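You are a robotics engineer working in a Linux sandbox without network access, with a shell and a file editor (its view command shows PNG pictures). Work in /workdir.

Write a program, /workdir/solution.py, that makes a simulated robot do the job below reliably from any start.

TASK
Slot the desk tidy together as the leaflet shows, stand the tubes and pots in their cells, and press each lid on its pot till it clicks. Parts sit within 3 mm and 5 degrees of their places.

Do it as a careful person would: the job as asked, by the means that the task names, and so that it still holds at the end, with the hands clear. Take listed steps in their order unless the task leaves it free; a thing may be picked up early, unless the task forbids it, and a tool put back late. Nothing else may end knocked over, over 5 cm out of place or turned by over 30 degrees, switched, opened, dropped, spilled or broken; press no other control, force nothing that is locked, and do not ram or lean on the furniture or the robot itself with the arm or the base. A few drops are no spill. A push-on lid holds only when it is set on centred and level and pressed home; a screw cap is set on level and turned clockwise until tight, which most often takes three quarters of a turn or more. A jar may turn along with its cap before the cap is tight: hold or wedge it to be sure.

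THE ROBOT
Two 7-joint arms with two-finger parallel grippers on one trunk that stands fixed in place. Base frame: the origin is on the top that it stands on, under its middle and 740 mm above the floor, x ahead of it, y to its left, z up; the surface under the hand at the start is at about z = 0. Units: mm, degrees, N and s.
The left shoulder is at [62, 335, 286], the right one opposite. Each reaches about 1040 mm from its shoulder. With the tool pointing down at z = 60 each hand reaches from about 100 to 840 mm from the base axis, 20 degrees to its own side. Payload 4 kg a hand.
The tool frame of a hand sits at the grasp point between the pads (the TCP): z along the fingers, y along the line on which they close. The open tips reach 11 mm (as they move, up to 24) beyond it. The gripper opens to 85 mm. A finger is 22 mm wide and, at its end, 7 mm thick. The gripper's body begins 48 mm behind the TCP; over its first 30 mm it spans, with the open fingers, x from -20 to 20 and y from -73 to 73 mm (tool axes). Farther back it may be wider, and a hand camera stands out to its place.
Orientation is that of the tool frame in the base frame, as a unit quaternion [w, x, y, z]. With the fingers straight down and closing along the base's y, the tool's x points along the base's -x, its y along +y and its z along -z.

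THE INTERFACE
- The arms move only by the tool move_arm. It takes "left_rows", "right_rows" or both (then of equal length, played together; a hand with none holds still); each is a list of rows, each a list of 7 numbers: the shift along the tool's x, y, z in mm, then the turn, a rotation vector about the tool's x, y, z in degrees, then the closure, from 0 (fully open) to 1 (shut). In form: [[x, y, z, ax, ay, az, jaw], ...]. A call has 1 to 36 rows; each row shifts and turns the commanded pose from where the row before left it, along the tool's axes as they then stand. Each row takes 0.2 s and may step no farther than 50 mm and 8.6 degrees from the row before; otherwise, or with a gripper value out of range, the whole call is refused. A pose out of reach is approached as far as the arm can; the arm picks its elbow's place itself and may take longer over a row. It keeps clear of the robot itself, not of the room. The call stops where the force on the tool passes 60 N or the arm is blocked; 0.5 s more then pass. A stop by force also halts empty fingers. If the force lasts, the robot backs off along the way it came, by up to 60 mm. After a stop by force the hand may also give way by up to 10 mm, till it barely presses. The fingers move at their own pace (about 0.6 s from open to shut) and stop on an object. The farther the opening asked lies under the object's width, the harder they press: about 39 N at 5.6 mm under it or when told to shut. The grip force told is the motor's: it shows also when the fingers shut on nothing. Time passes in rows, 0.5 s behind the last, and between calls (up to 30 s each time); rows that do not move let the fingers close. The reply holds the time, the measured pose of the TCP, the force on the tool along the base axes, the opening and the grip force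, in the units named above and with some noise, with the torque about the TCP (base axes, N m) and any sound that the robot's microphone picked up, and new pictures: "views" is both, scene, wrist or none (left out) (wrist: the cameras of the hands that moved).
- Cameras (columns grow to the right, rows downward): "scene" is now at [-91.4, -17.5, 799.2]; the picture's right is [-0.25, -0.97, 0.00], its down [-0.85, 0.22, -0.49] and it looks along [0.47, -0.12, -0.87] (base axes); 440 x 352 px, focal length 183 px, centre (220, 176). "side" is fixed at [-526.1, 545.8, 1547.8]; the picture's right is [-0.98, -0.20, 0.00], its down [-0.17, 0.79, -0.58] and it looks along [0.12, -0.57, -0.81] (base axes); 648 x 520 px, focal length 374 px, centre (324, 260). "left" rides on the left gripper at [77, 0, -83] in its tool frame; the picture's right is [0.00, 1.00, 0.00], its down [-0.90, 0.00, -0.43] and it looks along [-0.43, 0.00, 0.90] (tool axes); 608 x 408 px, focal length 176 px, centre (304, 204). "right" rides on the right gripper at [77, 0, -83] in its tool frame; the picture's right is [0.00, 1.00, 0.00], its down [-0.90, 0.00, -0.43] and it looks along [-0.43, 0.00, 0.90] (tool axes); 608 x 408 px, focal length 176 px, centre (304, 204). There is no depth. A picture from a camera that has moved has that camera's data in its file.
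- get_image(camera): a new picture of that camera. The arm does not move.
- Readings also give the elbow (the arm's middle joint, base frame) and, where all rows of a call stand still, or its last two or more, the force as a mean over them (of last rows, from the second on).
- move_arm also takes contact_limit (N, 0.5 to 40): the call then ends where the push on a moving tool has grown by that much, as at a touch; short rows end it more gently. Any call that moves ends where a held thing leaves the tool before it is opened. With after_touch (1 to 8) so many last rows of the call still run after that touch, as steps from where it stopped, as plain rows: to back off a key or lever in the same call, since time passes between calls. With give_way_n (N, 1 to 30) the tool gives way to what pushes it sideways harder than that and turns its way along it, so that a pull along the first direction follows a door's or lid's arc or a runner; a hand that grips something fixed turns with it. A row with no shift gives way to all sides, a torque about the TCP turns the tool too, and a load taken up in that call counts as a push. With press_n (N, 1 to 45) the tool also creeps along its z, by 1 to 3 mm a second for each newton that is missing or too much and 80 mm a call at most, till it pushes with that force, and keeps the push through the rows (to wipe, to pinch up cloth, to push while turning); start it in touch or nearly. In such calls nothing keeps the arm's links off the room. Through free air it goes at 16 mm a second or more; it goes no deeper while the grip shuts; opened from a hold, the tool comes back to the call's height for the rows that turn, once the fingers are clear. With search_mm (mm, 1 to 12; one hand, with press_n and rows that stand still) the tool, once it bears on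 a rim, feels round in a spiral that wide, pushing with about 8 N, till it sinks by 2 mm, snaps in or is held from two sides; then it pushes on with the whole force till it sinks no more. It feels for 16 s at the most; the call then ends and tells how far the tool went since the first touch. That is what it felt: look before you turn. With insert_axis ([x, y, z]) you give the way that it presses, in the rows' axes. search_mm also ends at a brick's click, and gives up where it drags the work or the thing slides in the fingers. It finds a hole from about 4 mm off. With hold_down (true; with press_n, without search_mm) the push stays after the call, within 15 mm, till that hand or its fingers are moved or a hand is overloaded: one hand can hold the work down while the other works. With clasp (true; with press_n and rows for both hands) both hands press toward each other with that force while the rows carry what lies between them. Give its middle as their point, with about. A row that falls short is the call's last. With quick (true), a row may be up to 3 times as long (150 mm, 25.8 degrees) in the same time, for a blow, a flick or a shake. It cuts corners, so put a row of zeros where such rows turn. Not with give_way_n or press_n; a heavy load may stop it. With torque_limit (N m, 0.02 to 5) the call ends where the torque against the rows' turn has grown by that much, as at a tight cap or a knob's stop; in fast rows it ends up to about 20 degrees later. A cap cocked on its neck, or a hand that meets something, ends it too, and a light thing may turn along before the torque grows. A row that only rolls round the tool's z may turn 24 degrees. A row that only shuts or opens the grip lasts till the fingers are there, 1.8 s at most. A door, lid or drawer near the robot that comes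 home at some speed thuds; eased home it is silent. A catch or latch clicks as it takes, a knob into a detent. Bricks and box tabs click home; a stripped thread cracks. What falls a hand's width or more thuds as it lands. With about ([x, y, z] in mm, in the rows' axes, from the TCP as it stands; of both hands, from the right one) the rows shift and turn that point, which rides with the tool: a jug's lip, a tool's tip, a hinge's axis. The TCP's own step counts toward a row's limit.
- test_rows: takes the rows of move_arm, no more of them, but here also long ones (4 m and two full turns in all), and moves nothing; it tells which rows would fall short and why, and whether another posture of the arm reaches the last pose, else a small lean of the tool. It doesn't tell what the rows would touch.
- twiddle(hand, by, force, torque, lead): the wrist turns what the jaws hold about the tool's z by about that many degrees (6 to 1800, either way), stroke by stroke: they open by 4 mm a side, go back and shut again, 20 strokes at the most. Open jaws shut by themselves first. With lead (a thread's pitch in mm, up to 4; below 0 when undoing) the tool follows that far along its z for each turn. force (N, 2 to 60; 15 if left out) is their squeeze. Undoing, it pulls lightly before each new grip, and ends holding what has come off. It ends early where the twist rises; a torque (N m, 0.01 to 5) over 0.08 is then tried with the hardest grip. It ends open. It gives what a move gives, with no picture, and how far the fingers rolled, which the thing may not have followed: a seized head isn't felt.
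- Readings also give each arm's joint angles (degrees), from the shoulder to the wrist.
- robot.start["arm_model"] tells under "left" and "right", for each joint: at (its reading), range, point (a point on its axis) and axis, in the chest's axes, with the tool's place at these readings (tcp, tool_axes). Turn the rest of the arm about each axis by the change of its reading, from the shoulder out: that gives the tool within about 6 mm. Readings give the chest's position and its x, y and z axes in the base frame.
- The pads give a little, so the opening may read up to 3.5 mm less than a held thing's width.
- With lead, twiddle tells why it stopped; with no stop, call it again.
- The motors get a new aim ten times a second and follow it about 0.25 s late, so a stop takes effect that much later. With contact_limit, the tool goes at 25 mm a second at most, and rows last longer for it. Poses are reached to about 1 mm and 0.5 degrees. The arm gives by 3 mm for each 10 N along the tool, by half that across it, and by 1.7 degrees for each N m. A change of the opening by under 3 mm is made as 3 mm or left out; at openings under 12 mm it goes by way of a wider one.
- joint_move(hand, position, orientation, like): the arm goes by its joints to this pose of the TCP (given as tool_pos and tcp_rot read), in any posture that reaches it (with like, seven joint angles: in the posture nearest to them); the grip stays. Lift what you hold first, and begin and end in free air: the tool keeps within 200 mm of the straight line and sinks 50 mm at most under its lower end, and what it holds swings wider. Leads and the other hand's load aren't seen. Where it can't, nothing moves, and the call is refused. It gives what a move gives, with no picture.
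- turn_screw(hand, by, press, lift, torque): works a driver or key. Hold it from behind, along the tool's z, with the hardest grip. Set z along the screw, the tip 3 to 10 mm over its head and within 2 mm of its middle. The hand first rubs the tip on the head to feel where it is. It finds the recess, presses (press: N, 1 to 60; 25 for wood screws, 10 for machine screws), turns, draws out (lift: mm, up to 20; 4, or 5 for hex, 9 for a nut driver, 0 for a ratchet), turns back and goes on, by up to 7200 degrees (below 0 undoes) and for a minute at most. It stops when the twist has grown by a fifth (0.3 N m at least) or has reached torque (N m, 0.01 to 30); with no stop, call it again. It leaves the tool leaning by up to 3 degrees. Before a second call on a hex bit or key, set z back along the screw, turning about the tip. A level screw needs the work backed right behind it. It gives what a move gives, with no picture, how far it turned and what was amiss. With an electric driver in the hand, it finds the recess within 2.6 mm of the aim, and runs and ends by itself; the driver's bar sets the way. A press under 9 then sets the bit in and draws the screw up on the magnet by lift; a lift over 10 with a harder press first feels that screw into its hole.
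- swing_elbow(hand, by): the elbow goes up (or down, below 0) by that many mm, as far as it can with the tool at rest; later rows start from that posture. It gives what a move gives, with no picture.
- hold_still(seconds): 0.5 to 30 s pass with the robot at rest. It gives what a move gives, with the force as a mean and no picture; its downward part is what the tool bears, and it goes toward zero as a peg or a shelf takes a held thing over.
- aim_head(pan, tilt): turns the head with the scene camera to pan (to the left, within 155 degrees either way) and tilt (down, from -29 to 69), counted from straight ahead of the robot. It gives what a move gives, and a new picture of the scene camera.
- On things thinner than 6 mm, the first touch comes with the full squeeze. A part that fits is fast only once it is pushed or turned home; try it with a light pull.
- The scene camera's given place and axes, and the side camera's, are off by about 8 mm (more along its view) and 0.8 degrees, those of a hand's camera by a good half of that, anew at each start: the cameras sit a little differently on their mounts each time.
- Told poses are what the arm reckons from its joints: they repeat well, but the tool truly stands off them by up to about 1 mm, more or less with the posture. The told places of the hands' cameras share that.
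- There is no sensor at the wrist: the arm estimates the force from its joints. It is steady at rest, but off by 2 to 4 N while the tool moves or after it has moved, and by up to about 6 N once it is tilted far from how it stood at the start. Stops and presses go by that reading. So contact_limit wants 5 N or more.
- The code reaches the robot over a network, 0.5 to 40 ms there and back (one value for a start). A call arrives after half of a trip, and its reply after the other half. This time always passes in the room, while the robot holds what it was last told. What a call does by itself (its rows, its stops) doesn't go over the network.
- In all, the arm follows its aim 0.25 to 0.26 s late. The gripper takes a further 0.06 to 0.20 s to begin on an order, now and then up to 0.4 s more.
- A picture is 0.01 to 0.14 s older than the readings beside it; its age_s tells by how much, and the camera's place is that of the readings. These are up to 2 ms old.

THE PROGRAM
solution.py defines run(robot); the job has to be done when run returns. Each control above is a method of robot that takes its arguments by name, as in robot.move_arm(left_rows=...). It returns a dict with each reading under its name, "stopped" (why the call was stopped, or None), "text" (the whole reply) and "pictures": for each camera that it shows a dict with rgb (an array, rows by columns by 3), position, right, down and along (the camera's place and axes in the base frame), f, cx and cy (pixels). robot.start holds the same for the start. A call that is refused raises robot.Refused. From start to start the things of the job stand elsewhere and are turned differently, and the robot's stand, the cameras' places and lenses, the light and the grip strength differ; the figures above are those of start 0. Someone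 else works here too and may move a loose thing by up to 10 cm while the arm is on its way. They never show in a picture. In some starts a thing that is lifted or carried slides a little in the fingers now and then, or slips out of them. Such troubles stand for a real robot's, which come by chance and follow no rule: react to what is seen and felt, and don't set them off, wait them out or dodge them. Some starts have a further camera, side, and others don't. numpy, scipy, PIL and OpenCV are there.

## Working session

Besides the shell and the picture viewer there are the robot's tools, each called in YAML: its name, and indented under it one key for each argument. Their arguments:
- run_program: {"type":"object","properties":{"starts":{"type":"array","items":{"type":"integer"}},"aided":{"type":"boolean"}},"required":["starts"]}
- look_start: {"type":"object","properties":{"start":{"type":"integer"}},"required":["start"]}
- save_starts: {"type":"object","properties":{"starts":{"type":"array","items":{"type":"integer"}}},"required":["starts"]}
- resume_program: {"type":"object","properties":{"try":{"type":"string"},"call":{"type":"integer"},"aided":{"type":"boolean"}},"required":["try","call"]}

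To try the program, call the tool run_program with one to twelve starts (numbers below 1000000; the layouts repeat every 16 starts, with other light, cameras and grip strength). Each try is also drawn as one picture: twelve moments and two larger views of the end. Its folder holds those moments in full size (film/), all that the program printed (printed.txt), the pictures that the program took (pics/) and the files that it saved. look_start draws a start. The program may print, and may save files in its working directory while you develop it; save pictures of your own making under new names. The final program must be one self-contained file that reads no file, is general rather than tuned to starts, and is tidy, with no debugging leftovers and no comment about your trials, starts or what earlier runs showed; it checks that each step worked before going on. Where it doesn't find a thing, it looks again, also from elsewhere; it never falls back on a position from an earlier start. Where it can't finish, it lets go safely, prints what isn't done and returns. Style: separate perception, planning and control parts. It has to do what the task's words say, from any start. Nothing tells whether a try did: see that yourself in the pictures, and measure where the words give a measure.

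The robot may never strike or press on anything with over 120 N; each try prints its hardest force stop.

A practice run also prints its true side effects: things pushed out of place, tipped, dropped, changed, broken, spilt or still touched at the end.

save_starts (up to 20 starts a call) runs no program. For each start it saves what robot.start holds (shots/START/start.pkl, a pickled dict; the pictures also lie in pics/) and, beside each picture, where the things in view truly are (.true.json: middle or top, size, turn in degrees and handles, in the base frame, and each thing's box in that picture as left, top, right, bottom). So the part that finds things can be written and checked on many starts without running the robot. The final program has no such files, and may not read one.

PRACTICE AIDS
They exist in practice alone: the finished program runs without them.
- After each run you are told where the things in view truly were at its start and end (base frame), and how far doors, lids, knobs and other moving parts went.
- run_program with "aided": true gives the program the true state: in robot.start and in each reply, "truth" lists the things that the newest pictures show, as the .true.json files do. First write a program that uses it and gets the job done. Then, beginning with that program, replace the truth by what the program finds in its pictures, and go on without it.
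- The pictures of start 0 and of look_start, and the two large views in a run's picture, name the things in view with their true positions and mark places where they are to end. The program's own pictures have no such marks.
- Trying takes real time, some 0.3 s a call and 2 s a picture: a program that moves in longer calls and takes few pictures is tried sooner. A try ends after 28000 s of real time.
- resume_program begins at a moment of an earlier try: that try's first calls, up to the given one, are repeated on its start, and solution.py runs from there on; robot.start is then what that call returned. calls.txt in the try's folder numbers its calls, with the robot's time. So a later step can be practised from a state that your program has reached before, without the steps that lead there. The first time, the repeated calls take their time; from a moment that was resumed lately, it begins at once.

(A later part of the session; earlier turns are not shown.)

```bash
cd /workdir; dev/lg.sh 023_start73 | cut -c1-260 | tail -32
```

```text
692 v111 track s0.89 n170 fl43 moved [-2.4 0.7] berr[1.2 -0.4] -0.3 held err[0.6 -0.3 0.2] tilt0
694 v112 track s0.84 n101 fl33 moved [-2 0.6] berr[1.2 -0] -0.3 held err[0.3 0.5 0.1] tilt0
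701 v113 seated [-0.5 0.9 -0.1] 0.2 [361 -23.8 115.1] F[0.9 1.3 -0.5] op42.9 held err[0.8 0.4 1.5] tilt0
710 v114 track s0.74 n216 fl85 moved [-0.1 1] berr[-0.7 -0.4] -0.1 
710 v114 inspect blue tube s1.00 n96 fl0 [1.4 -0.5] TRUE[2.4 -0.6 0] tilt0
721 v114 shifted [361.7 -23.1 114.8] F[0.7 0.1 0.5] op42.9 [0.6 1.4 0]
727 v115 track s0.78 n224 fl90 moved [-0.5 0.7] berr[-0.4 -0.4] -0.0 
727 v115 inspect blue tube s1.00 n96 fl0 [0.2 1] TRUE[1.3 0.3 0] tilt0
758 v120 neighbour yellow pot s0.67 n322 fl0 [-0.4 -2 0] 0 err[-0.7 0.9 0] tilt0
758 v120 searched purple tube 0.62 [346.9 -309.3 18.9] 90 err[-3.3 -0.4 -0.1] tilt90
758 v120 PINCH purple tube right 20 [313.6 -382.7 27.3] lean45 w44.0 to0
775 v120 pinching [308 -398 46.3] F[2.5 1.6 4.3] op58.1 TOUCH off [-5.6 -15.3 19]
775 v120 missed [308 -398 46.3] F[2.5 1.6 4.3] op58.1 TOUCH
802 v125 searched purple tube 0.62 [315.2 -387.7 18.9] 90 err[3.1 -0.6 0.1] tilt90
802 v125 PINCH purple tube left 17 [346.7 -313.6 27.4] lean45 w44.0 to0
822 v125 pinching [346.6 -313.5 27.3] F[0.7 0.8 1.8] op55.1 off [-0.1 0.1 -0.1]
824 v125 pinched [346.6 -313.5 27] F[0.6 0.9 1.7] op41.9 off [-0.1 0.1 -0.4]
831 v125 ! fell short ['left hand out of reach, approached as far as the arm can: row 22 (row 22: joint 4 at its end (1 is at the shoulder); short by 3.0 mm and 3.0 degrees)'] [408.1 -291.3 241.4] [63 68 53 3 -49 106 -36]
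832 v125 ! fell short ['left hand out of reach, approached as far as the arm can: row 1 (row 1: joint 4 at its end (1 is at the shoulder); short by 23.0 mm and 0.0 degrees)'] [406.9 -288.9 252.3] [63 67 54 2 -50 107 -36]
832 v125 swing [63 67 54 2 -50 107 -36] -> [63 67 54 2 -50 107 -36] [-78.8 -22.4 -55.7] 0.0 None
833 v125 ! fell short ['left hand out of reach, approached as far as the arm can: row 1 (row 1: joint 4 at its end (1 is at the shoulder); short by 4.0 mm and 5.0 degrees)'] [407.5 -288 251.7] [63 67 54 2 -50 107 -37]
835 v125 ! fell short ['left hand out of reach, approached as far as the arm can: row 1 (row 1: joint 4 at its end (1 is at the shoulder); short by 20.0 mm and 0.0 degrees)'] [406 -286 260.7] [63 66 54 2 -50 108 -37]
835 v125 swing [63 66 54 2 -50 108 -37] -> [63 66 54 2 -50 108 -37] [-79.7 -19.5 -47.3] 0.0 None
836 v125 ! fell short ['left hand out of reach, approached as far as the arm can: row 1 (row 1: joint 4 at its end (1 is at the shoulder); short by 4.0 mm and 5.0 degrees)'] [406.4 -285.5 260.3] [63 66 55 2 -51 108 -38]
837 v125 ! fell short ['left hand out of reach, approached as far as the arm can: row 1 (row 1: joint 4 at its end (1 is at the shoulder); short by 5.0 mm and 5.0 degrees)'] [405.4 -282.7 259.7] [63 66 54 4 -51 108 -37]
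839 v125 ! fell short ['left hand out of reach, approached as far as the arm can: row 1 (row 1: joint 4 at its end (1 is at the shoulder); short by 13.0 mm and 0.0 degrees)'] [404.4 -280.5 270.8] [62 65 54 2 -51 109 -38]
839 v125 swing [62 65 54 2 -51 109 -38] -> [62 65 54 2 -51 109 -38] [34.6 -54.7 -37.2] 0.0 None
840 v125 ! fell short ['left hand out of reach, approached as far as the arm can: row 1 (row 1: joint 4 at its end (1 is at the shoulder); short by 5.0 mm and 5.0 degrees)'] [402.9 -278.5 269.4] [62 65 54 2 -51 109 -38]
842 v125 ! fell short ['left hand out of reach, approached as far as the arm can: row 1 (row 1: joint 4 at its end (1 is at the shoulder); short by 30.0 mm and 0.0 degrees)'] [402.3 -276.5 278.4] [62 64 54 2 -51 110 -38]
842 v125 swing [62 64 54 2 -51 110 -38] -> [62 64 54 2 -51 110 -38] [32.5 -50.7 -29.6] 0.0 None
843 v125 ! fell short ['left hand out of reach, approached as far as the arm can: row 1 (row 1: joint 4 at its end (1 is at the shoulder); short by 5.0 mm and 5.0 degrees)'] [401 -274.9 277.4] [62 65 53 2 -52 110 -39]
849 v125 END
```

```bash
cd /workdir; dev/lg.sh 023_start72 | cut -c1-200 | awk '/PART medium/{exit} 1' | grep -vE 'track|swing' | head -90
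```

```text
45 v7 calibrated [1.2 -2.6 0.7] [0 0.3 -0.3] s0.94 n2370 fl0 [203.2 18 -0.8] berr[0.5 1.1] -0.6
95 v15 calibrated [0.5 3.9 -0.3] [0 0.5 0.3] s0.89 n2241 fl0 [202.6 18.1 -0.8] berr[0.2 0.6] -0.5
95 v15 rack [356 212.1 0] -90.2 s0.79 n1180 fl213
95 v15 rack [472.1 0.2 0] -179.7 s0.61 n1178 fl193
95 v15 found purple tube 0.72 [376.9 -146.8] err[-0.9 -0.2 0] tilt0
95 v15 found teal tube 0.72 [496.7 -161.2] err[-0.7 0.2 0] tilt0
95 v15 found blue tube 0.61 [513.2 -268.1] err[-0.2 0.1 0] tilt0
95 v15 found red pot 0.82 [375.7 86.2] err[-0.7 -0.2 0] tilt0
95 v15 found orange pot 0.73 [296.9 -192.7] err[-0.9 -0.3 0] tilt0
95 v15 found yellow pot 0.64 [337.6 -292.8] err[-1.6 -0.2 0] tilt0
95 v15 found red pot lid 0.47 [176.4 216.6] err[-1.4 2.4 0] tilt0
95 v15 found orange pot lid 0.60 [420.3 306.9] err[-0.3 1.1 0] tilt0
95 v15 found yellow pot lid 0.54 [498.7 232.9] 
95 v15 PART sloping panel 1 right 831 [0 -44 55.3] 0 0.0 0.0
117 v16 confirm s0.94 n131 fl55 own s1.00 n17 fl17 err[-0.7 -1.3 0.5] tilt0
122 v17 confirm s0.90 n199 fl69 own s0.93 n25 fl25 err[-0.5 -1.5 0.5] tilt0
123 v17 grip [312.4 262.3 61.1] F[-0.2 0.8 1.8] op4.1 
141 v21 seated [0.5 -1.7 1.1] 0.0 [281.6 -35.5 62.4] F[0.1 0.2 2.4] op4.1 held err[-0.3 -0.2 0.2] tilt0
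151 v22 inspect sloping panel 1 s0.94 n16 fl16 [0.2 -0] TRUE[-0.1 -0.6 0.5] tilt0
151 v22 PART sloping panel 2 right 610 [0 44 57.3] 0 0.0 0.0
162 v23 confirm s0.92 n155 fl43 own s0.76 n13 fl13 err[-0.8 -1.2 0.5] tilt0
167 v24 confirm s0.88 n262 fl67 own s0.85 n29 fl29 err[-0.5 -1.2 0.5] tilt0
169 v24 grip [399.8 228.6 62.9] F[0.7 0.5 1.4] op4.1 
190 v28 seated [-0.1 -1.8 0.9] 0.3 [180 -26 64.1] F[0.1 0.9 1.5] op4.1 held err[0.3 -0.8 0.4] tilt0
200 v29 inspect sloping panel 2 s0.94 n16 fl16 [0.3 0] TRUE[0.2 -1.1 0.5] tilt0
200 v29 PART sloping panel 3 right 48 [0 44 57.3] 0 0.0 0.0
207 v30 confirm s0.86 n109 fl14 own s0.87 n13 fl13 err[-0.4 0 0.3] tilt0
212 v31 confirm s0.86 n186 fl21 own s0.93 n25 fl25 err[-1.5 0.3 0.5] tilt0
214 v31 grip [399 194.2 62.9] F[-0.9 0.6 0.5] op4.1 
236 v35 seated [-0.6 2 0.5] 0.1 [152.4 21.5 63.6] F[0 -0.9 2.2] op4.1 held err[0.4 2 0.8] tilt0
247 v36 inspect sloping panel 3 s0.88 n15 fl15 [0.3 -0] TRUE[-0.2 0.6 0.5] tilt0
247 v36 PART sloping panel 4 right 29 [0 28 53.3] 0 0.0 0.0
253 v37 confirm s0.89 n144 fl14 own s0.88 n15 fl15 err[-0.8 0 0.5] tilt0
264 v38 confirm s0.88 n238 fl19 own s0.94 n30 fl30 err[0.4 0.2 0.3] tilt0
266 v38 grip [383.5 160.7 59.1] F[-1 -1.1 1.2] op4.1 
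287 v42 seated [0.1 2.3 0.6] 0.1 [136 77.1 59.9] F[-0.3 -0.8 2.8] op4.1 held err[1 1.7 0.7] tilt0
298 v43 inspect sloping panel 4 s0.82 n14 fl14 [-0.1 0] TRUE[0.2 1.3 0.5] tilt0
301 v44 inspect sloping panel 1 s0.82 n14 fl14 [0.1 0] TRUE[-0.2 -1.3 0.5] tilt0
303 v45 inspect sloping panel 2 s0.88 n15 fl15 [4.5 0] TRUE[0.2 -0.6 0.5] tilt0
305 v46 inspect sloping panel 3 s0.82 n14 fl14 [0.1 0] TRUE[-0.2 0.6 0.5] tilt0
307 v47 inspect sloping panel 4 s0.88 n15 fl15 [-0.1 0] TRUE[0.2 1.3 0.5] tilt0
307 v47 PART tall slotted panel right 20 [0 -12 52.3] 0 0.0 0.0
310 v48 confirm s0.83 n126 fl43 own s0.92 n22 fl22 err[-65.9 -0.7 -0] tilt0
316 v49 confirm s0.79 n201 fl59 own s0.80 n32 fl32 err[-65.7 -1 -0] tilt0
317 v49 grip [438 11.6 58.4] F[-0.5 -0.7 2.6] op4.1 
331 v53 seated [0 -0.3 43] 0.2 [147.6 2 109.5] F[-1 0.2 0.9] op4.1 held err[-308.3 165.9 -52.3] tilt0
346 v56 seated [-0.1 0.3 14.4] 0.2 [147.2 1.4 81] F[-0.5 0.3 0.8] op4.1 held err[-308.9 165.7 -23.6] tilt0
362 v59 seated [-0.6 0.4 14.1] 0.4 [147.6 0.9 80.7] F[-0.6 -1.1 0.8] op4.1 held err[-309.1 165.3 -20.4] tilt0
376 v62 seated [2.8 0.1 31.9] 0.2 [146 4.1 98.2] F[0 -0.2 1.3] op4.1 SLIP[0 0 0.3 0.2 0 -0] held err[-310.1 166.6 -39.3] tilt0
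390 v65 seated [-0.6 1.3 14.1] 0.3 [146.8 0.2 80.7] F[0.3 0.1 0.9] op4.1 SLIP[0 -0.7 -0.2 -1 0 0] held err[-310 165.4 -21.8] tilt0
404 v68 seated [0.6 -1.9 44.5] 0.4 [149.2 2.3 111.1] F[-1.4 0.2 1.7] op4.1 SLIP[0 -0.7 -0.2 -1 0 0] held err[-307.2 165.5 -52.6] tilt0
417 v71 seated [-3.4 0.2 14.7] 0.4 [149 -0.8 81.2] F[-2.3 2 0.9] op4.1 held err[-310.1 160.5 -22] tilt0
430 v74 seated [3.3 -0.1 35.8] 0.3 [145.9 4.6 102.4] F[-1.5 -0.7 2.6] op4.1 SLIP[0 -0.3 -0.1 -0.5 0 0] held err[-309.5 168.2 -42.9] tilt0
460 v77 checked s0.80 n257 fl26 err[17.9 -111.6 -223.6] tilt0 guess err[1.2 -114.9 -224.4] tilt0 moved [-0.6 -1.1 -1.3] [-0.7 5 0.3]
475 v80 seated [-0.2 -0.1 12.8] 0.2 [147.9 1.1 80.6] F[-0.8 -0.8 1.4] op4.1 held err[-308.7 165.6 -19.8] tilt0
491 v83 seated [0.6 0.4 12.8] 0.2 [147 2 80.5] F[-0.1 -0.3 2.2] op4.1 held err[-309.5 165.7 -21.2] tilt0
507 v86 seated [-1.9 -0.4 12.8] 0.2 [148.9 0 80.6] F[-3.4 0.5 2.2] op4.1 held err[-309.1 162.4 -21.8] tilt0
521 v89 seated [1 1.3 12.8] 0.1 [146.1 1.8 80.6] F[-0.6 -1.1 1.9] op4.1 held err[-310.4 166.1 -20.7] tilt0
535 v92 seated [-0.1 1.5 12.7] 0.1 [146.6 0.4 80.5] F[-0.5 -1.2 1.6] op4.1 held err[-311.1 163.9 -20.3] tilt0
550 v95 seated [0.3 -1.1 43.2] 0.1 [148.6 2.2 111] F[-1 -0.3 1.1] op4.1 held err[-308.8 163.9 -50.9] tilt0
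561 v98 seated [-2.7 0 30] 0.1 [149.2 -1.1 97.8] F[0.7 -0.4 1.2] op4.1 held err[-309.6 161.3 -37.6] tilt0
576 v101 seated [3.3 0 30] 0.2 [146.1 3.9 97.8] F[-0.8 -1.5 1.5] op4.1 held err[-310 166.8 -38.4] tilt0
589 v101 set down [438.5 11.9 68] F[0.3 -0.1 2.4] op4.1 TOUCH [438.1 12.1 59.6]
618 v106 neighbour low slotted panel s0.68 n80 fl80 [-1.8 0 -0.3] 9 err[73.8 0.4 -11.2] tilt0
618 v106 searched tall slotted panel 0.55 [503.2 -0.3 5.2] 2 err[0.2 -0.4 0.8] tilt0
632 v107 inspect sloping panel 1 s0.82 n14 fl14 [0.1 -0] TRUE[-0.2 -1.3 0.5] tilt0
634 v108 inspect sloping panel 2 s0.88 n15 fl15 [0 -0] TRUE[-0.3 -1.5 0.5] tilt0
636 v109 inspect sloping panel 3 s0.82 n14 fl14 [-0.1 0] TRUE[-0.7 -0.3 0.5] tilt0
638 v110 inspect sloping panel 4 s0.88 n15 fl15 [-0.1 0] TRUE[-0.8 -0.4 0.5] tilt0
638 v110 PART tall slotted panel right 35 [0 -12 66.3] 0 0.0 0.0
650 v110 astride [505.2 11.4 82] F[-0.9 -0.6 2.1] op14.4 [505 11.4 82.9]
651 v110 righted [503.6 11.5 71.1] F[-0.9 0.6 0.3] op14.4 [503.2 11.4 71.5]
653 v110 grip [503.7 11.5 71.1] F[-0.2 0.9 -0.2] op4.1 
682 v114 checked s0.96 n306 fl42 err[-0.5 1.1 0.5] tilt1 guess err[0 1 1] tilt1 moved [0.9 0.1 0.5] [0.3 -0.7 0]
698 v117 seated [-0.1 0 0.6] 0.3 [147.7 1.4 80.1] F[-1.1 -0.2 3.3] op4.1 held err[0.5 -0.3 0.2] tilt0
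706 v118 inspect tall slotted panel s1.00 n22 fl22 [0 -1.1] TRUE[-0.3 -0.9 0] tilt0
```

```bash
cd /workdir/dev; cat > mk_survey.py <<'EOF'
# collects the survey views of all recorded runs into small files
from dv import *
os.makedirs('/tmp/sv',exist_ok=True)
for d in sorted(glob.glob('/workdir/runs/0*_start*')):
    name=os.path.basename(d)
    if int(name[:3])<8 or os.path.exists(f'/tmp/sv/{name}.pkl') or not os.path.exists(d+'/views.pkl'): continue
    L=[]
    with open(d+'/views.pkl','rb') as fh:
        while len(L)<17:
            try: L.append(pickle.load(fh))
            except EOFError: break
    if len(L)<17 or not all('survey' in x['tag'] for x in L[:16]) or 'survey' in L[16]['tag']: print('skip',name,len(L),L[0]['tag'] if L else ''); continue
    pickle.dump(L,open(f'/tmp/sv/{name}.pkl','wb'))
EOF
python3 mk_survey.py; ls /tmp/sv | wc -l; grep -h ' rack ' /workdir/runs/0*/log.txt | awk '{print $(NF-3)}' | sort -n | uniq -c | sort -k2 -n | awk '{printf "%s:%s ",$2,$1}'
```

```text
skip 008_start0 11 run<<module><_run_code<_run_module_as_main
skip 009_start0 11 run<<module><_run_code<_run_module_as_main
skip 010_start16 5 run<<module><_run_code<_run_module_as_main
skip 010_start17 5 run<<module><_run_code<_run_module_as_main
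skip 010_start18 5 run<<module><_run_code<_run_module_as_main
skip 010_start19 5 run<<module><_run_code<_run_module_as_main
skip 010_start20 5 run<<module><_run_code<_run_module_as_main
skip 010_start21 5 run<<module><_run_code<_run_module_as_main
skip 010_start22 5 run<<module><_run_code<_run_module_as_main
skip 010_start23 5 run<<module><_run_code<_run_module_as_main
skip 011_start24 5 run<<module><_run_code<_run_module_as_main
skip 011_start25 5 run<<module><_run_code<_run_module_as_main
skip 011_start26 5 run<<module><_run_code<_run_module_as_main
skip 011_start27 5 run<<module><_run_code<_run_module_as_main
skip 011_start28 5 run<<module><_run_code<_run_module_as_main
skip 011_start29 5 run<<module><_run_code<_run_module_as_main
skip 011_start30 5 run<<module><_run_code<_run_module_as_main
skip 011_start31 5 run<<module><_run_code<_run_module_as_main
skip 012_start16 17 run<<module><_run_code<_run_module_as_main
skip 012_start20 17 run<<module><_run_code<_run_module_as_main
skip 012_start21 17 run<<module><_run_code<_run_module_as_main
skip 012_start28 17 run<<module><_run_code<_run_module_as_main
44
-179.7:1 -90.6:1 -90.5:3 -90.4:2 -90.3:10 -90.2:11 -90.1:10 -90.0:4 -89.9:3 -0.3:1 -0.2:3 -0.1:11 -0.0:6 0.0:6 0.1:9 0.2:3 0.3:3 0.5:1 
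```

```bash
cd /workdir/dev; cat > sv.py <<'EOF'
from dv import *
FILES=sorted(glob.glob('/tmp/sv/*.pkl'))
def survey(f):
    out=[]
    for d in pickle.load(open(f,'rb')):
        v=View(dict(rgb=d['rgb'],f=d['f'],cx=304,cy=204),Pose(*d['tool']),d['opening'],Pose(*d['mount']))
        v.tag,v.side,v.truth=d['tag'],d['side'],d['truth']; out.append(v)
    import re
    cal=[l for l in open('/workdir/runs/'+os.path.basename(f)[:-4]+'/log.txt') if 'calibrated' in l]
    nums=[[list(map(float,x.split())) for x in re.findall(r'\[([^\]]*)\]',l)] for l in cal]
    for s,n in zip(('right','left'),nums):
        m=CAMERA_MOUNT.nudged(n[0]+n[1])
        if out[16].side==s: m=out[16].mount
        for v in out[:16]:
            if v.side==s: v.remount(m)
    s=int(os.path.basename(f)[:-4].split('start')[1]); T=truth(s); b=T['grooved base']
    ys=T['medium slotted panel']['centre'][1]
    return types.SimpleNamespace(name=os.path.basename(f)[:-4],views=out[0:2]+out[8:10],close=out[2:8]+out[10:16],base=level(*b['centre'][:2],0,b['yaw']),racks=[level(355,ys+212,0,-90),level(470,ys,0)],T=T)
EOF
cat > a.py <<'EOF'
from sv import *
for f in FILES[int(sys.argv[1])::2]:
    c=survey(f); row=[]
    for rack,tp in zip(RACKS,c.racks):
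        views,close_views,base=c.views,c.close,c.base
        bodies = [block(rack.half, RACK_TOP)] + [rack.seat(panel).apply(panel.corners()) for panel in rack.panels]
        rim = tray_edges(rack, 0.7 * RACK_TOP, REDNESS)
        places = Area(*TABLE, 3.0).search(views, rim, np.arange(0.0, 180.0, 3.0), count=6, spacing=40.0)
        fits = [fit_edges(views, lambda view, pose: silhouette(view, pose, bodies, REDNESS), spun(place, spin), FLAT, (4, 2, 2), contrast=0.12)
            for _, place in places for spin in (0.0, 180.0) if apart(place, base) > 100.0]
        good=lambda p: abs(wrap(p.yaw-tp.yaw))<20
        a=max([x for x in fits if good(x.pose) and apart(x.pose,tp)<15],key=Fit.share,default=None); b=max([x for x in fits if not good(x.pose)],key=Fit.share)
        place=max(fits,key=Fit.share).pose
        F=sorted([fit_rack(views+close_views,rack,spun(place,s),rack.panels) for s in (0.,180.)],key=lambda x:not good(x.pose))
        row.append(f"sil {a.share() if a else 0:.2f}/{b.share():.2f} off{apart(place,tp):4.1f} fl {F[0].count(FLUTES):3d}/{F[1].count(FLUTES):3d} sh {F[0].share():.2f}/{F[1].share():.2f} e{apart(F[0].pose,tp):.1f}")
    print(c.name,' | '.join(row),flush=True)
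EOF
(python3 a.py 0 > /tmp/o0 & python3 a.py 1 > /tmp/o1; wait); sort /tmp/o0 /tmp/o1
```

```text
013_start33 sil 0.44/0.40 off 2.1 fl 131/ 55 sh 0.51/0.42 e1.3 | sil 0.49/0.47 off 2.3 fl 434/181 sh 0.49/0.45 e1.0
013_start34 sil 0.72/0.50 off 0.6 fl 206/112 sh 0.68/0.64 e1.3 | sil 0.57/0.57 off 0.7 fl 445/283 sh 0.64/0.57 e1.0
013_start35 sil 0.74/0.52 off 1.2 fl 182/107 sh 0.72/0.68 e1.6 | sil 0.72/0.69 off 1.7 fl 490/237 sh 0.64/0.64 e0.7
013_start39 sil 0.82/0.56 off 1.5 fl 301/122 sh 0.78/0.67 e1.0 | sil 0.63/0.59 off 1.6 fl 734/396 sh 0.74/0.66 e0.7
014_start40 sil 0.60/0.42 off 1.1 fl 205/ 96 sh 0.76/0.69 e1.0 | sil 0.64/0.56 off 1.2 fl 170/150 sh 0.60/0.59 e1.4
014_start41 sil 0.79/0.63 off 1.3 fl 379/153 sh 0.76/0.66 e0.6 | sil 0.71/0.67 off 1.2 fl 738/352 sh 0.69/0.65 e0.8
014_start42 sil 0.64/0.44 off 0.4 fl 261/126 sh 0.73/0.65 e0.4 | sil 0.54/0.50 off 1.1 fl 898/385 sh 0.71/0.64 e0.3
014_start43 sil 0.69/0.59 off 0.2 fl 344/136 sh 0.71/0.63 e0.7 | sil 0.55/0.52 off 0.1 fl 840/351 sh 0.72/0.63 e0.6
015_start44 sil 0.76/0.60 off 0.8 fl 339/152 sh 0.67/0.60 e0.2 | sil 0.71/0.66 off 0.9 fl 554/282 sh 0.66/0.54 e0.5
015_start45 sil 0.66/0.50 off 0.5 fl 235/114 sh 0.69/0.63 e0.3 | sil 0.70/0.66 off 1.5 fl 786/301 sh 0.72/0.62 e0.9
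015_start46 sil 0.79/0.60 off 0.3 fl 465/182 sh 0.76/0.64 e0.2 | sil 0.69/0.64 off 0.4 fl 892/403 sh 0.72/0.72 e0.3
015_start47 sil 0.69/0.54 off 1.3 fl 205/127 sh 0.71/0.66 e0.5 | sil 0.62/0.58 off 1.1 fl 796/342 sh 0.66/0.59 e0.8
015_start48 sil 0.75/0.55 off 0.9 fl 348/144 sh 0.72/0.65 e0.6 | sil 0.63/0.59 off 0.5 fl 613/301 sh 0.69/0.61 e0.4
015_start49 sil 0.77/0.59 off 1.9 fl 303/119 sh 0.75/0.66 e0.9 | sil 0.68/0.62 off 1.7 fl 609/383 sh 0.70/0.62 e0.5
015_start50 sil 0.75/0.54 off 1.0 fl 156/106 sh 0.66/0.62 e1.0 | sil 0.67/0.63 off 1.0 fl 346/254 sh 0.68/0.68 e0.5
015_start51 sil 0.79/0.56 off 1.7 fl 123/122 sh 0.79/0.77 e1.8 | sil 0.71/0.66 off 1.3 fl 547/239 sh 0.71/0.64 e1.8
017_start56 sil 0.49/0.37 off 1.3 fl 165/ 86 sh 0.62/0.59 e0.9 | sil 0.46/0.42 off 1.0 fl 275/114 sh 0.54/0.46 e1.1
017_start57 sil 0.68/0.55 off 0.5 fl 281/123 sh 0.76/0.67 e0.2 | sil 0.58/0.52 off 0.2 fl 797/343 sh 0.72/0.69 e0.5
017_start58 sil 0.55/0.43 off 0.6 fl 171/ 74 sh 0.68/0.62 e0.9 | sil 0.39/0.36 off 0.9 fl 702/314 sh 0.71/0.64 e0.3
017_start59 sil 0.60/0.50 off 2.0 fl 214/145 sh 0.56/0.51 e1.3 | sil 0.55/0.52 off 0.8 fl 852/370 sh 0.63/0.57 e1.5
018_start20 sil 0.71/0.48 off 0.8 fl 150/ 98 sh 0.66/0.63 e2.2 | sil 0.64/0.62 off 0.6 fl 421/226 sh 0.58/0.47 e0.9
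018_start43 sil 0.70/0.58 off 0.8 fl 312/127 sh 0.73/0.63 e0.6 | sil 0.61/0.58 off 0.1 fl 867/346 sh 0.74/0.65 e0.6
018_start52 sil 0.71/0.47 off 0.6 fl 190/102 sh 0.75/0.73 e2.2 | sil 0.67/0.63 off 1.0 fl 383/199 sh 0.63/0.53 e1.9
018_start59 sil 0.67/0.50 off 1.7 fl 286/144 sh 0.60/0.50 e1.4 | sil 0.57/0.55 off 1.0 fl 859/369 sh 0.65/0.62 e1.2
019_start60 sil 0.73/0.54 off 0.9 fl 277/121 sh 0.74/0.67 e0.5 | sil 0.62/0.60 off 1.0 fl 711/334 sh 0.72/0.70 e0.2
019_start61 sil 0.76/0.53 off 0.4 fl 165/107 sh 0.72/0.68 e0.4 | sil 0.71/0.66 off 0.6 fl 624/277 sh 0.66/0.61 e0.2
019_start62 sil 0.74/0.55 off 0.2 fl 290/ 90 sh 0.68/0.58 e0.7 | sil 0.63/0.60 off 0.1 fl 697/280 sh 0.66/0.62 e0.2
019_start63 sil 0.63/0.48 off 1.7 fl 197/128 sh 0.64/0.61 e0.7 | sil 0.60/0.56 off 1.1 fl 508/249 sh 0.63/0.54 e0.7
020_start60 sil 0.70/0.56 off 0.5 fl 244/150 sh 0.74/0.69 e0.5 | sil 0.62/0.60 off 0.7 fl 549/336 sh 0.71/0.72 e0.3
020_start61 sil 0.75/0.55 off 0.4 fl 202/101 sh 0.73/0.66 e0.4 | sil 0.65/0.62 off 0.3 fl 604/290 sh 0.66/0.63 e0.2
020_start62 sil 0.75/0.59 off 0.6 fl 344/ 79 sh 0.72/0.58 e0.6 | sil 0.63/0.58 off 0.4 fl 822/300 sh 0.69/0.63 e0.4
020_start63 sil 0.61/0.50 off 0.7 fl 193/113 sh 0.67/0.62 e0.2 | sil 0.62/0.58 off 0.9 fl 602/249 sh 0.65/0.59 e0.5
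021_start64 sil 0.78/0.63 off 0.8 fl 276/122 sh 0.73/0.65 e0.5 | sil 0.68/0.62 off 0.7 fl 438/209 sh 0.74/0.64 e0.6
021_start65 sil 0.56/0.43 off 0.8 fl 244/ 97 sh 0.63/0.55 e0.6 | sil 0.60/0.56 off 1.2 fl 442/252 sh 0.67/0.62 e1.1
021_start66 sil 0.76/0.52 off 0.6 fl 273/ 96 sh 0.66/0.58 e0.6 | sil 0.64/0.59 off 1.1 fl 682/319 sh 0.64/0.68 e0.7
021_start67 sil 0.80/0.59 off 1.9 fl 226/127 sh 0.64/0.64 e2.2 | sil 0.69/0.64 off 2.2 fl 283/176 sh 0.65/0.64 e1.2
022_start68 sil 0.61/0.45 off 1.3 fl 105/ 63 sh 0.66/0.69 e1.2 | sil 0.54/0.51 off 1.3 fl 378/130 sh 0.60/0.53 e1.3
022_start69 sil 0.70/0.55 off 0.4 fl 206/ 93 sh 0.61/0.57 e0.3 | sil 0.63/0.61 off 0.3 fl 723/255 sh 0.65/0.60 e0.7
022_start70 sil 0.65/0.50 off 0.6 fl 185/127 sh 0.70/0.66 e0.5 | sil 0.63/0.57 off 0.2 fl 363/210 sh 0.69/0.62 e0.8
022_start71 sil 0.65/0.46 off 0.9 fl 132/104 sh 0.65/0.62 e0.7 | sil 0.57/0.52 off 0.8 fl 697/366 sh 0.75/0.69 e0.3
023_start72 sil 0.73/0.56 off 0.8 fl 188/144 sh 0.77/0.74 e1.1 | sil 0.64/0.63 off 0.6 fl 191/198 sh 0.63/0.62 e1.7
023_start73 sil 0.56/0.44 off 0.0 fl 312/106 sh 0.65/0.59 e0.3 | sil 0.57/0.51 off 0.3 fl 782/340 sh 0.66/0.64 e0.6
023_start74 sil 0.61/0.45 off 0.7 fl 188/156 sh 0.68/0.65 e0.6 | sil 0.54/0.51 off 1.2 fl 590/329 sh 0.71/0.65 e0.3
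023_start75 sil 0.55/0.41 off 1.7 fl 233/ 81 sh 0.62/0.55 e1.9 | sil 0.51/0.47 off 0.7 fl 632/292 sh 0.64/0.57 e0.5
```

```bash
cd /workdir; dev/lg.sh 023_start74 | cut -c1-200 | awk '/PART orange pot lid/{f=1} f' | grep -vE 'track|swing' | head -50; for s in 73 74 75; do echo == $s; dev/lg.sh 023_start$s | grep -E 'EVENT|missed|PINCH|DROPPED|retry' | cut -c1-150; done
```

```text
1376 v205 PART orange pot lid right 6 [0 0 38.2] 0 320.0 80.0
1379 v206 confirm orange pot lid 0.69 [383.1 -166.3] err[-0.1 0.3 0] tilt0
1386 v207 confirm orange pot lid 0.26 [382 -165.3] err[1 -0.7 0] tilt0
1388 v207 grip [382.5 -165.7 37.9] F[-0.4 -1.4 -2.1] op14.9 
1389 v207 EVENT drop orange pot lid 9 [304.7 14.1 198.5]
1389 v207 DROPPED [304.7 14.1 198.5] F[-0.3 -1.4 -1.9] op22.1 
1416 v212 searched orange pot lid 0.12 [577.1 -136.7 0] 0 err[-260.1 122.7 77] tilt0
1459 v215 searched orange pot lid 0.03 [-26.8 -409.2 7.8] 11 err[410.7 -295.6 145.4] tilt0
1459 v215 PART yellow pot lid left 11 [0 0 38.2] 0 130.0 170.0
1477 v216 confirm yellow pot lid 0.47 [498.3 263.6] 
1484 v217 confirm yellow pot lid 0.35 [499.2 263.2] 
1486 v217 grip [497.7 263.7 38.3] F[1.8 -2.6 1.2] op14.9 
1487 v217 EVENT drop yellow pot lid 4 [476.4 229.6 199.9]
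1487 v217 DROPPED [476.4 229.6 199.9] F[1.3 -1.3 -1.5] op22.3 
1511 v222 searched yellow pot lid 0.80 [496.7 260.7 -1.6] 0 
1511 v222 PART yellow pot lid left 6 [0 0 38.2] 0 140.0 180.0
1519 v223 confirm yellow pot lid 0.49 [497.2 261.3] 
1524 v224 confirm yellow pot lid 0.35 [497.7 261.1] 
1526 v224 grip [497.8 261.4 38.2] F[3.1 -2.5 0.7] op14.9 
1538 v226 touch [307.3 -46.5 120.3] F[1.1 -2.2 -0.2] op14.9 TOUCH (([3.8, 0.5, 11.6]), 0.6970455561498244)
1542 v226 press [307.2 -49 117.1] F[0.5 -4.6 9.2] op14.9 (([6.9, 0.5, 8.4]), 1.596053916819413)
1559 v226 ! None ['the left tool went since the first touch: [5.6, 2.1, -1.2]'] [312.8 -46.7 116.2] [45 33 -15 102 11 46 22]
1560 v226 press [313.2 -46.5 116.4] F[-0.7 -1.9 2.5] op14.9 (([4.2, 6.2, 7.7]), 0.8263022881862077)
1567 v228 touch [308.5 -42.2 116.9] F[1.2 -2.2 0.3] op14.9 TOUCH (([1.2, 0.2, 8.2]), 0.2562294765071847)
1571 v228 press [309 -45.1 115.1] F[2.9 -5.4 8.4] op14.9 (([4.4, 0.8, 6.4]), 0.687510167226974)
1587 v228 ! ank and bears again, or is held from two sides; the commanded pose is now the measured one ['the left tool went since the first touch: [0.9, 3.0, -6.3]', 'heard: snap'] [309.7 -41.8 108.8]
1588 v228 press [309.7 -42.1 108.8] F[0.2 -0.8 0] op14.9 (([-0.7, 1.1, 0.2]), 2.685859283981979)
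1595 v229 inspect yellow pot lid s0.98 n51 fl0 [1.1 0.3] None
1620 v234 searched orange pot lid 0.10 [255.9 -346.6 0] 0 err[64.1 350.6 77] tilt0
1656 v237 searched orange pot lid 0.11 [614.9 88.8 0] 0 err[-294.9 -84.8 77] tilt0
1684 v242 searched orange pot lid 0.05 [572.5 -120.1 0] 0 err[-252.5 124.1 77] tilt0
1726 v246 searched orange pot lid 0.12 [576.7 -89.9 0] 0 err[-256.7 93.9 77] tilt0
1768 v251 searched orange pot lid 0.08 [390.7 61.7 15] 0 err[-70.7 -57.7 62] tilt0
1801 v254 searched orange pot lid 0.03 [269.1 -291.3 15] 0 err[50.9 295.3 62] tilt0
1846 v259 searched orange pot lid 0.16 [215.6 304 26.4] 105 err[203.5 219.4 111.1] tilt0
1882 v264 searched orange pot lid 0.16 [218.8 298.1 24.5] 94 err[-31.1 -315 -42] tilt0
1924 v269 searched orange pot lid 0.22 [361.8 98.1 47.2] 95 err[-48.4 43.1 -103.7] tilt0
1958 v274 searched orange pot lid 0.05 [362.8 113.9 49.7] 101 err[21.5 73.8 85.1] tilt0
1992 v278 searched orange pot lid 0.19 [266.9 -283.4 25.5] 75 err[153.6 215 -153.5] tilt0
2028 v283 searched orange pot lid 0.04 [364.2 -73.3 0] 0 err[-44.2 77.3 77] tilt0
2072 v287 searched orange pot lid 0.09 [-8.6 -593.4 34.8] 110 err[150.3 392.1 527] tilt0
2089 v287 END
== 73
368 v70 EVENT drop purple tube 4 [359.6 -216 251.5]
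368 v70 DROPPED [359.6 -216 251.5] F[0.3 -2 0.6] op51.5 
427 v80 PINCH purple tube left 91 [350.8 -295 30.5] lean15 w44.0 to45
498 v85 PINCH purple tube None
517 v87 EVENT drop teal tube 1 [269.2 -319.9 214.4]
517 v87 DROPPED [269.2 -319.9 214.4] F[-0.9 0.6 -0.6] op52.5 
542 v91 PINCH teal tube right 14 [291.5 -393.1 77.8] lean60 w44.0 to0
653 v103 EVENT drop blue tube 2 [486.7 -275.4 262.4]
653 v103 DROPPED [486.7 -275.4 262.4] F[1.2 0.2 -1] op52.5 
758 v120 PINCH purple tube right 20 [313.6 -382.7 27.3] lean45 w44.0 to0
775 v120 missed [308 -398 46.3] F[2.5 1.6 4.3] op58.1 TOUCH
802 v125 PINCH purple tube left 17 [346.7 -313.6 27.4] lean45 w44.0 to0
== 74
376 v73 EVENT drop purple tube 2 [102.9 86.5 251.4]
376 v73 DROPPED [102.9 86.5 251.4] F[1 -2.5 -2.7] op51.6 
428 v82 PINCH purple tube right 18 [10.2 148.1 29] lean45 w44.0 to0
587 v97 EVENT drop teal tube 2 [413.9 -260.9 256.8]
587 v97 DROPPED [413.9 -260.9 256.8] F[-2 -0.3 -1.6] op52.1 
660 v107 PINCH teal tube left 51 [299 -245.2 32.8] lean0 w44.0 to15
800 v120 EVENT drop blue tube 2 [334.7 -306.4 262.5]
800 v120 DROPPED [334.7 -306.4 262.5] F[-0.2 0 -2.2] op51.6 
883 v133 EVENT drop red pot 2 [165.2 -57.9 234.5]
883 v133 DROPPED [165.2 -57.9 234.5] F[-0.1 -0.4 -2] op52.8 
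900 v138 PINCH red pot right 36 [169.6 18.3 31.4] lean30 w44.0 to0
975 v145 missed [334.2 -307.1 72] F[-1.6 -2 -0.9] op58.1 
1072 v163 EVENT drop orange pot 1 [283.2 -173.7 197.9]
1072 v163 DROPPED [283.2 -173.7 197.9] F[0.2 -1.2 -2.9] op52.3 
1093 v168 PINCH orange pot left 42 [236.5 -230.2 33.2] lean0 w44.0 to15
1231 v181 EVENT drop yellow pot 3 [96.9 -146.6 233.7]
1231 v181 DROPPED [96.9 -146.6 233.7] F[0.2 -1.1 1.4] op52.3 
1298 v194 EVENT drop red pot lid 2 [198.4 110.4 200.4]
1298 v194 DROPPED [198.4 110.4 200.4] F[1.3 -2.3 0.5] op22.1 
1389 v207 EVENT drop orange pot lid 9 [304.7 14.1 198.5]
1389 v207 DROPPED [304.7 14.1 198.5] F[-0.3 -1.4 -1.9] op22.1 
1487 v217 EVENT drop yellow pot lid 4 [476.4 229.6 199.9]
1487 v217 DROPPED [476.4 229.6 199.9] F[1.3 -1.3 -1.5] op22.3 
== 75
171 v28 retry [309 -25 56] F[-1.9 -0.3 2.2] op4.0 
185 v31 retry [316.2 -24.3 56.6] F[-0.1 -0.7 2.7] op4.0 
202 v34 retry [317.4 -25.1 56.8] F[0.7 -0.1 2.2] op4.0 
218 v37 retry [318.7 -23.3 60.6] F[0.9 -1.7 0.3] op4.0 
234 v40 retry [322.8 -27.6 64] F[-0.9 -2.7 0.8] op4.0 
247 v42 retry [312.6 -22.1 67.7] F[-0.5 0 1.1] op4.0 TOUCH
325 v55 retry [318 -81.3 59.9] F[0.1 -0.3 1.6] op4.0 
338 v58 retry [321.1 -80.7 59.3] F[-0.2 -1.7 2.2] op4.0 
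351 v60 retry [320.3 -82.8 65.3] F[0.7 -0.6 3.1] op4.0 TOUCH
366 v63 retry [324.9 -79.3 61.1] F[-2.8 -0.9 0.5] op4.0 
380 v66 retry [331.1 -83.1 61.1] F[0.8 -0.4 2] op4.0 
393 v69 retry [330.2 -76.8 61.1] F[1.1 0 1.2] op4.0 
454 v79 DROPPED [353.9 111.3 181.3] F[1.2 -0.7 -0.2] op0.0 ow 4 (left hand): the held thing left the tool; the commanded pose is now the measured one
515 v90 retry [329.8 -137.5 59.4] F[0.1 0.2 1.4] op4.0 
671 v121 EVENT drop purple tube 3 [374.4 -236.9 251.8]
671 v121 DROPPED [374.4 -236.9 251.8] F[0.1 0.9 0.4] op52.5 
690 v126 PINCH purple tube left 27 [286.5 -282.1 34.5] lean15 w44.0 to0
825 v140 EVENT drop teal tube 6 [409.9 -138.6 257]
825 v140 DROPPED [409.9 -138.6 257] F[0.5 -1.2 0.6] op52.7 
882 v150 PINCH teal tube right 46 [493.1 -226.9 34.1] lean15 w44.0 to15
994 v163 EVENT drop blue tube 2 [573.3 -340.6 261.5]
994 v163 DROPPED [573.3 -340.6 261.5] F[0.7 -1.4 0.8] op52.5 
1078 v176 EVENT drop red pot 1 [168.1 -247.6 196]
1078 v176 DROPPED [168.1 -247.6 196] F[-2.1 1.9 -0.7] op52.7 
1191 v191 missed [163.5 -166.6 72.7] F[-0.5 1 1.9] op58.0 
1273 v203 EVENT drop orange pot 3 [121.2 -106.9 234]
1273 v203 DROPPED [121.2 -106.9 234] F[0.8 1.8 0.5] op52.5 
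1395 v218 EVENT drop yellow pot 3 [494.3 -313.5 234.6]
1395 v218 DROPPED [494.3 -313.5 234.6] F[-1.2 -0.9 0.4] op51.7 
1419 v223 PINCH yellow pot left 14 [413.2 -289.5 28.7] lean60 w44.0 to0
1574 v237 EVENT drop red pot lid 6 [198.1 38.2 200.3]
1574 v237 DROPPED [198.1 38.2 200.3] F[-0.6 1.1 2] op22.5 
1653 v249 EVENT drop orange pot lid 2 [476.4 93.5 201]
1653 v249 DROPPED [476.4 93.5 201] F[1.2 -0.1 -1.3] op22.5 
1735 v261 EVENT drop yellow pot lid 9 [401.4 41.1 201.3]
1735 v261 DROPPED [401.4 41.1 201.3] F[1.1 1.5 1.1] op22.5 
1764 v266 PINCH yellow pot lid right 74 [421.4 78.1 31.7] lean15 w44.0 to0
```

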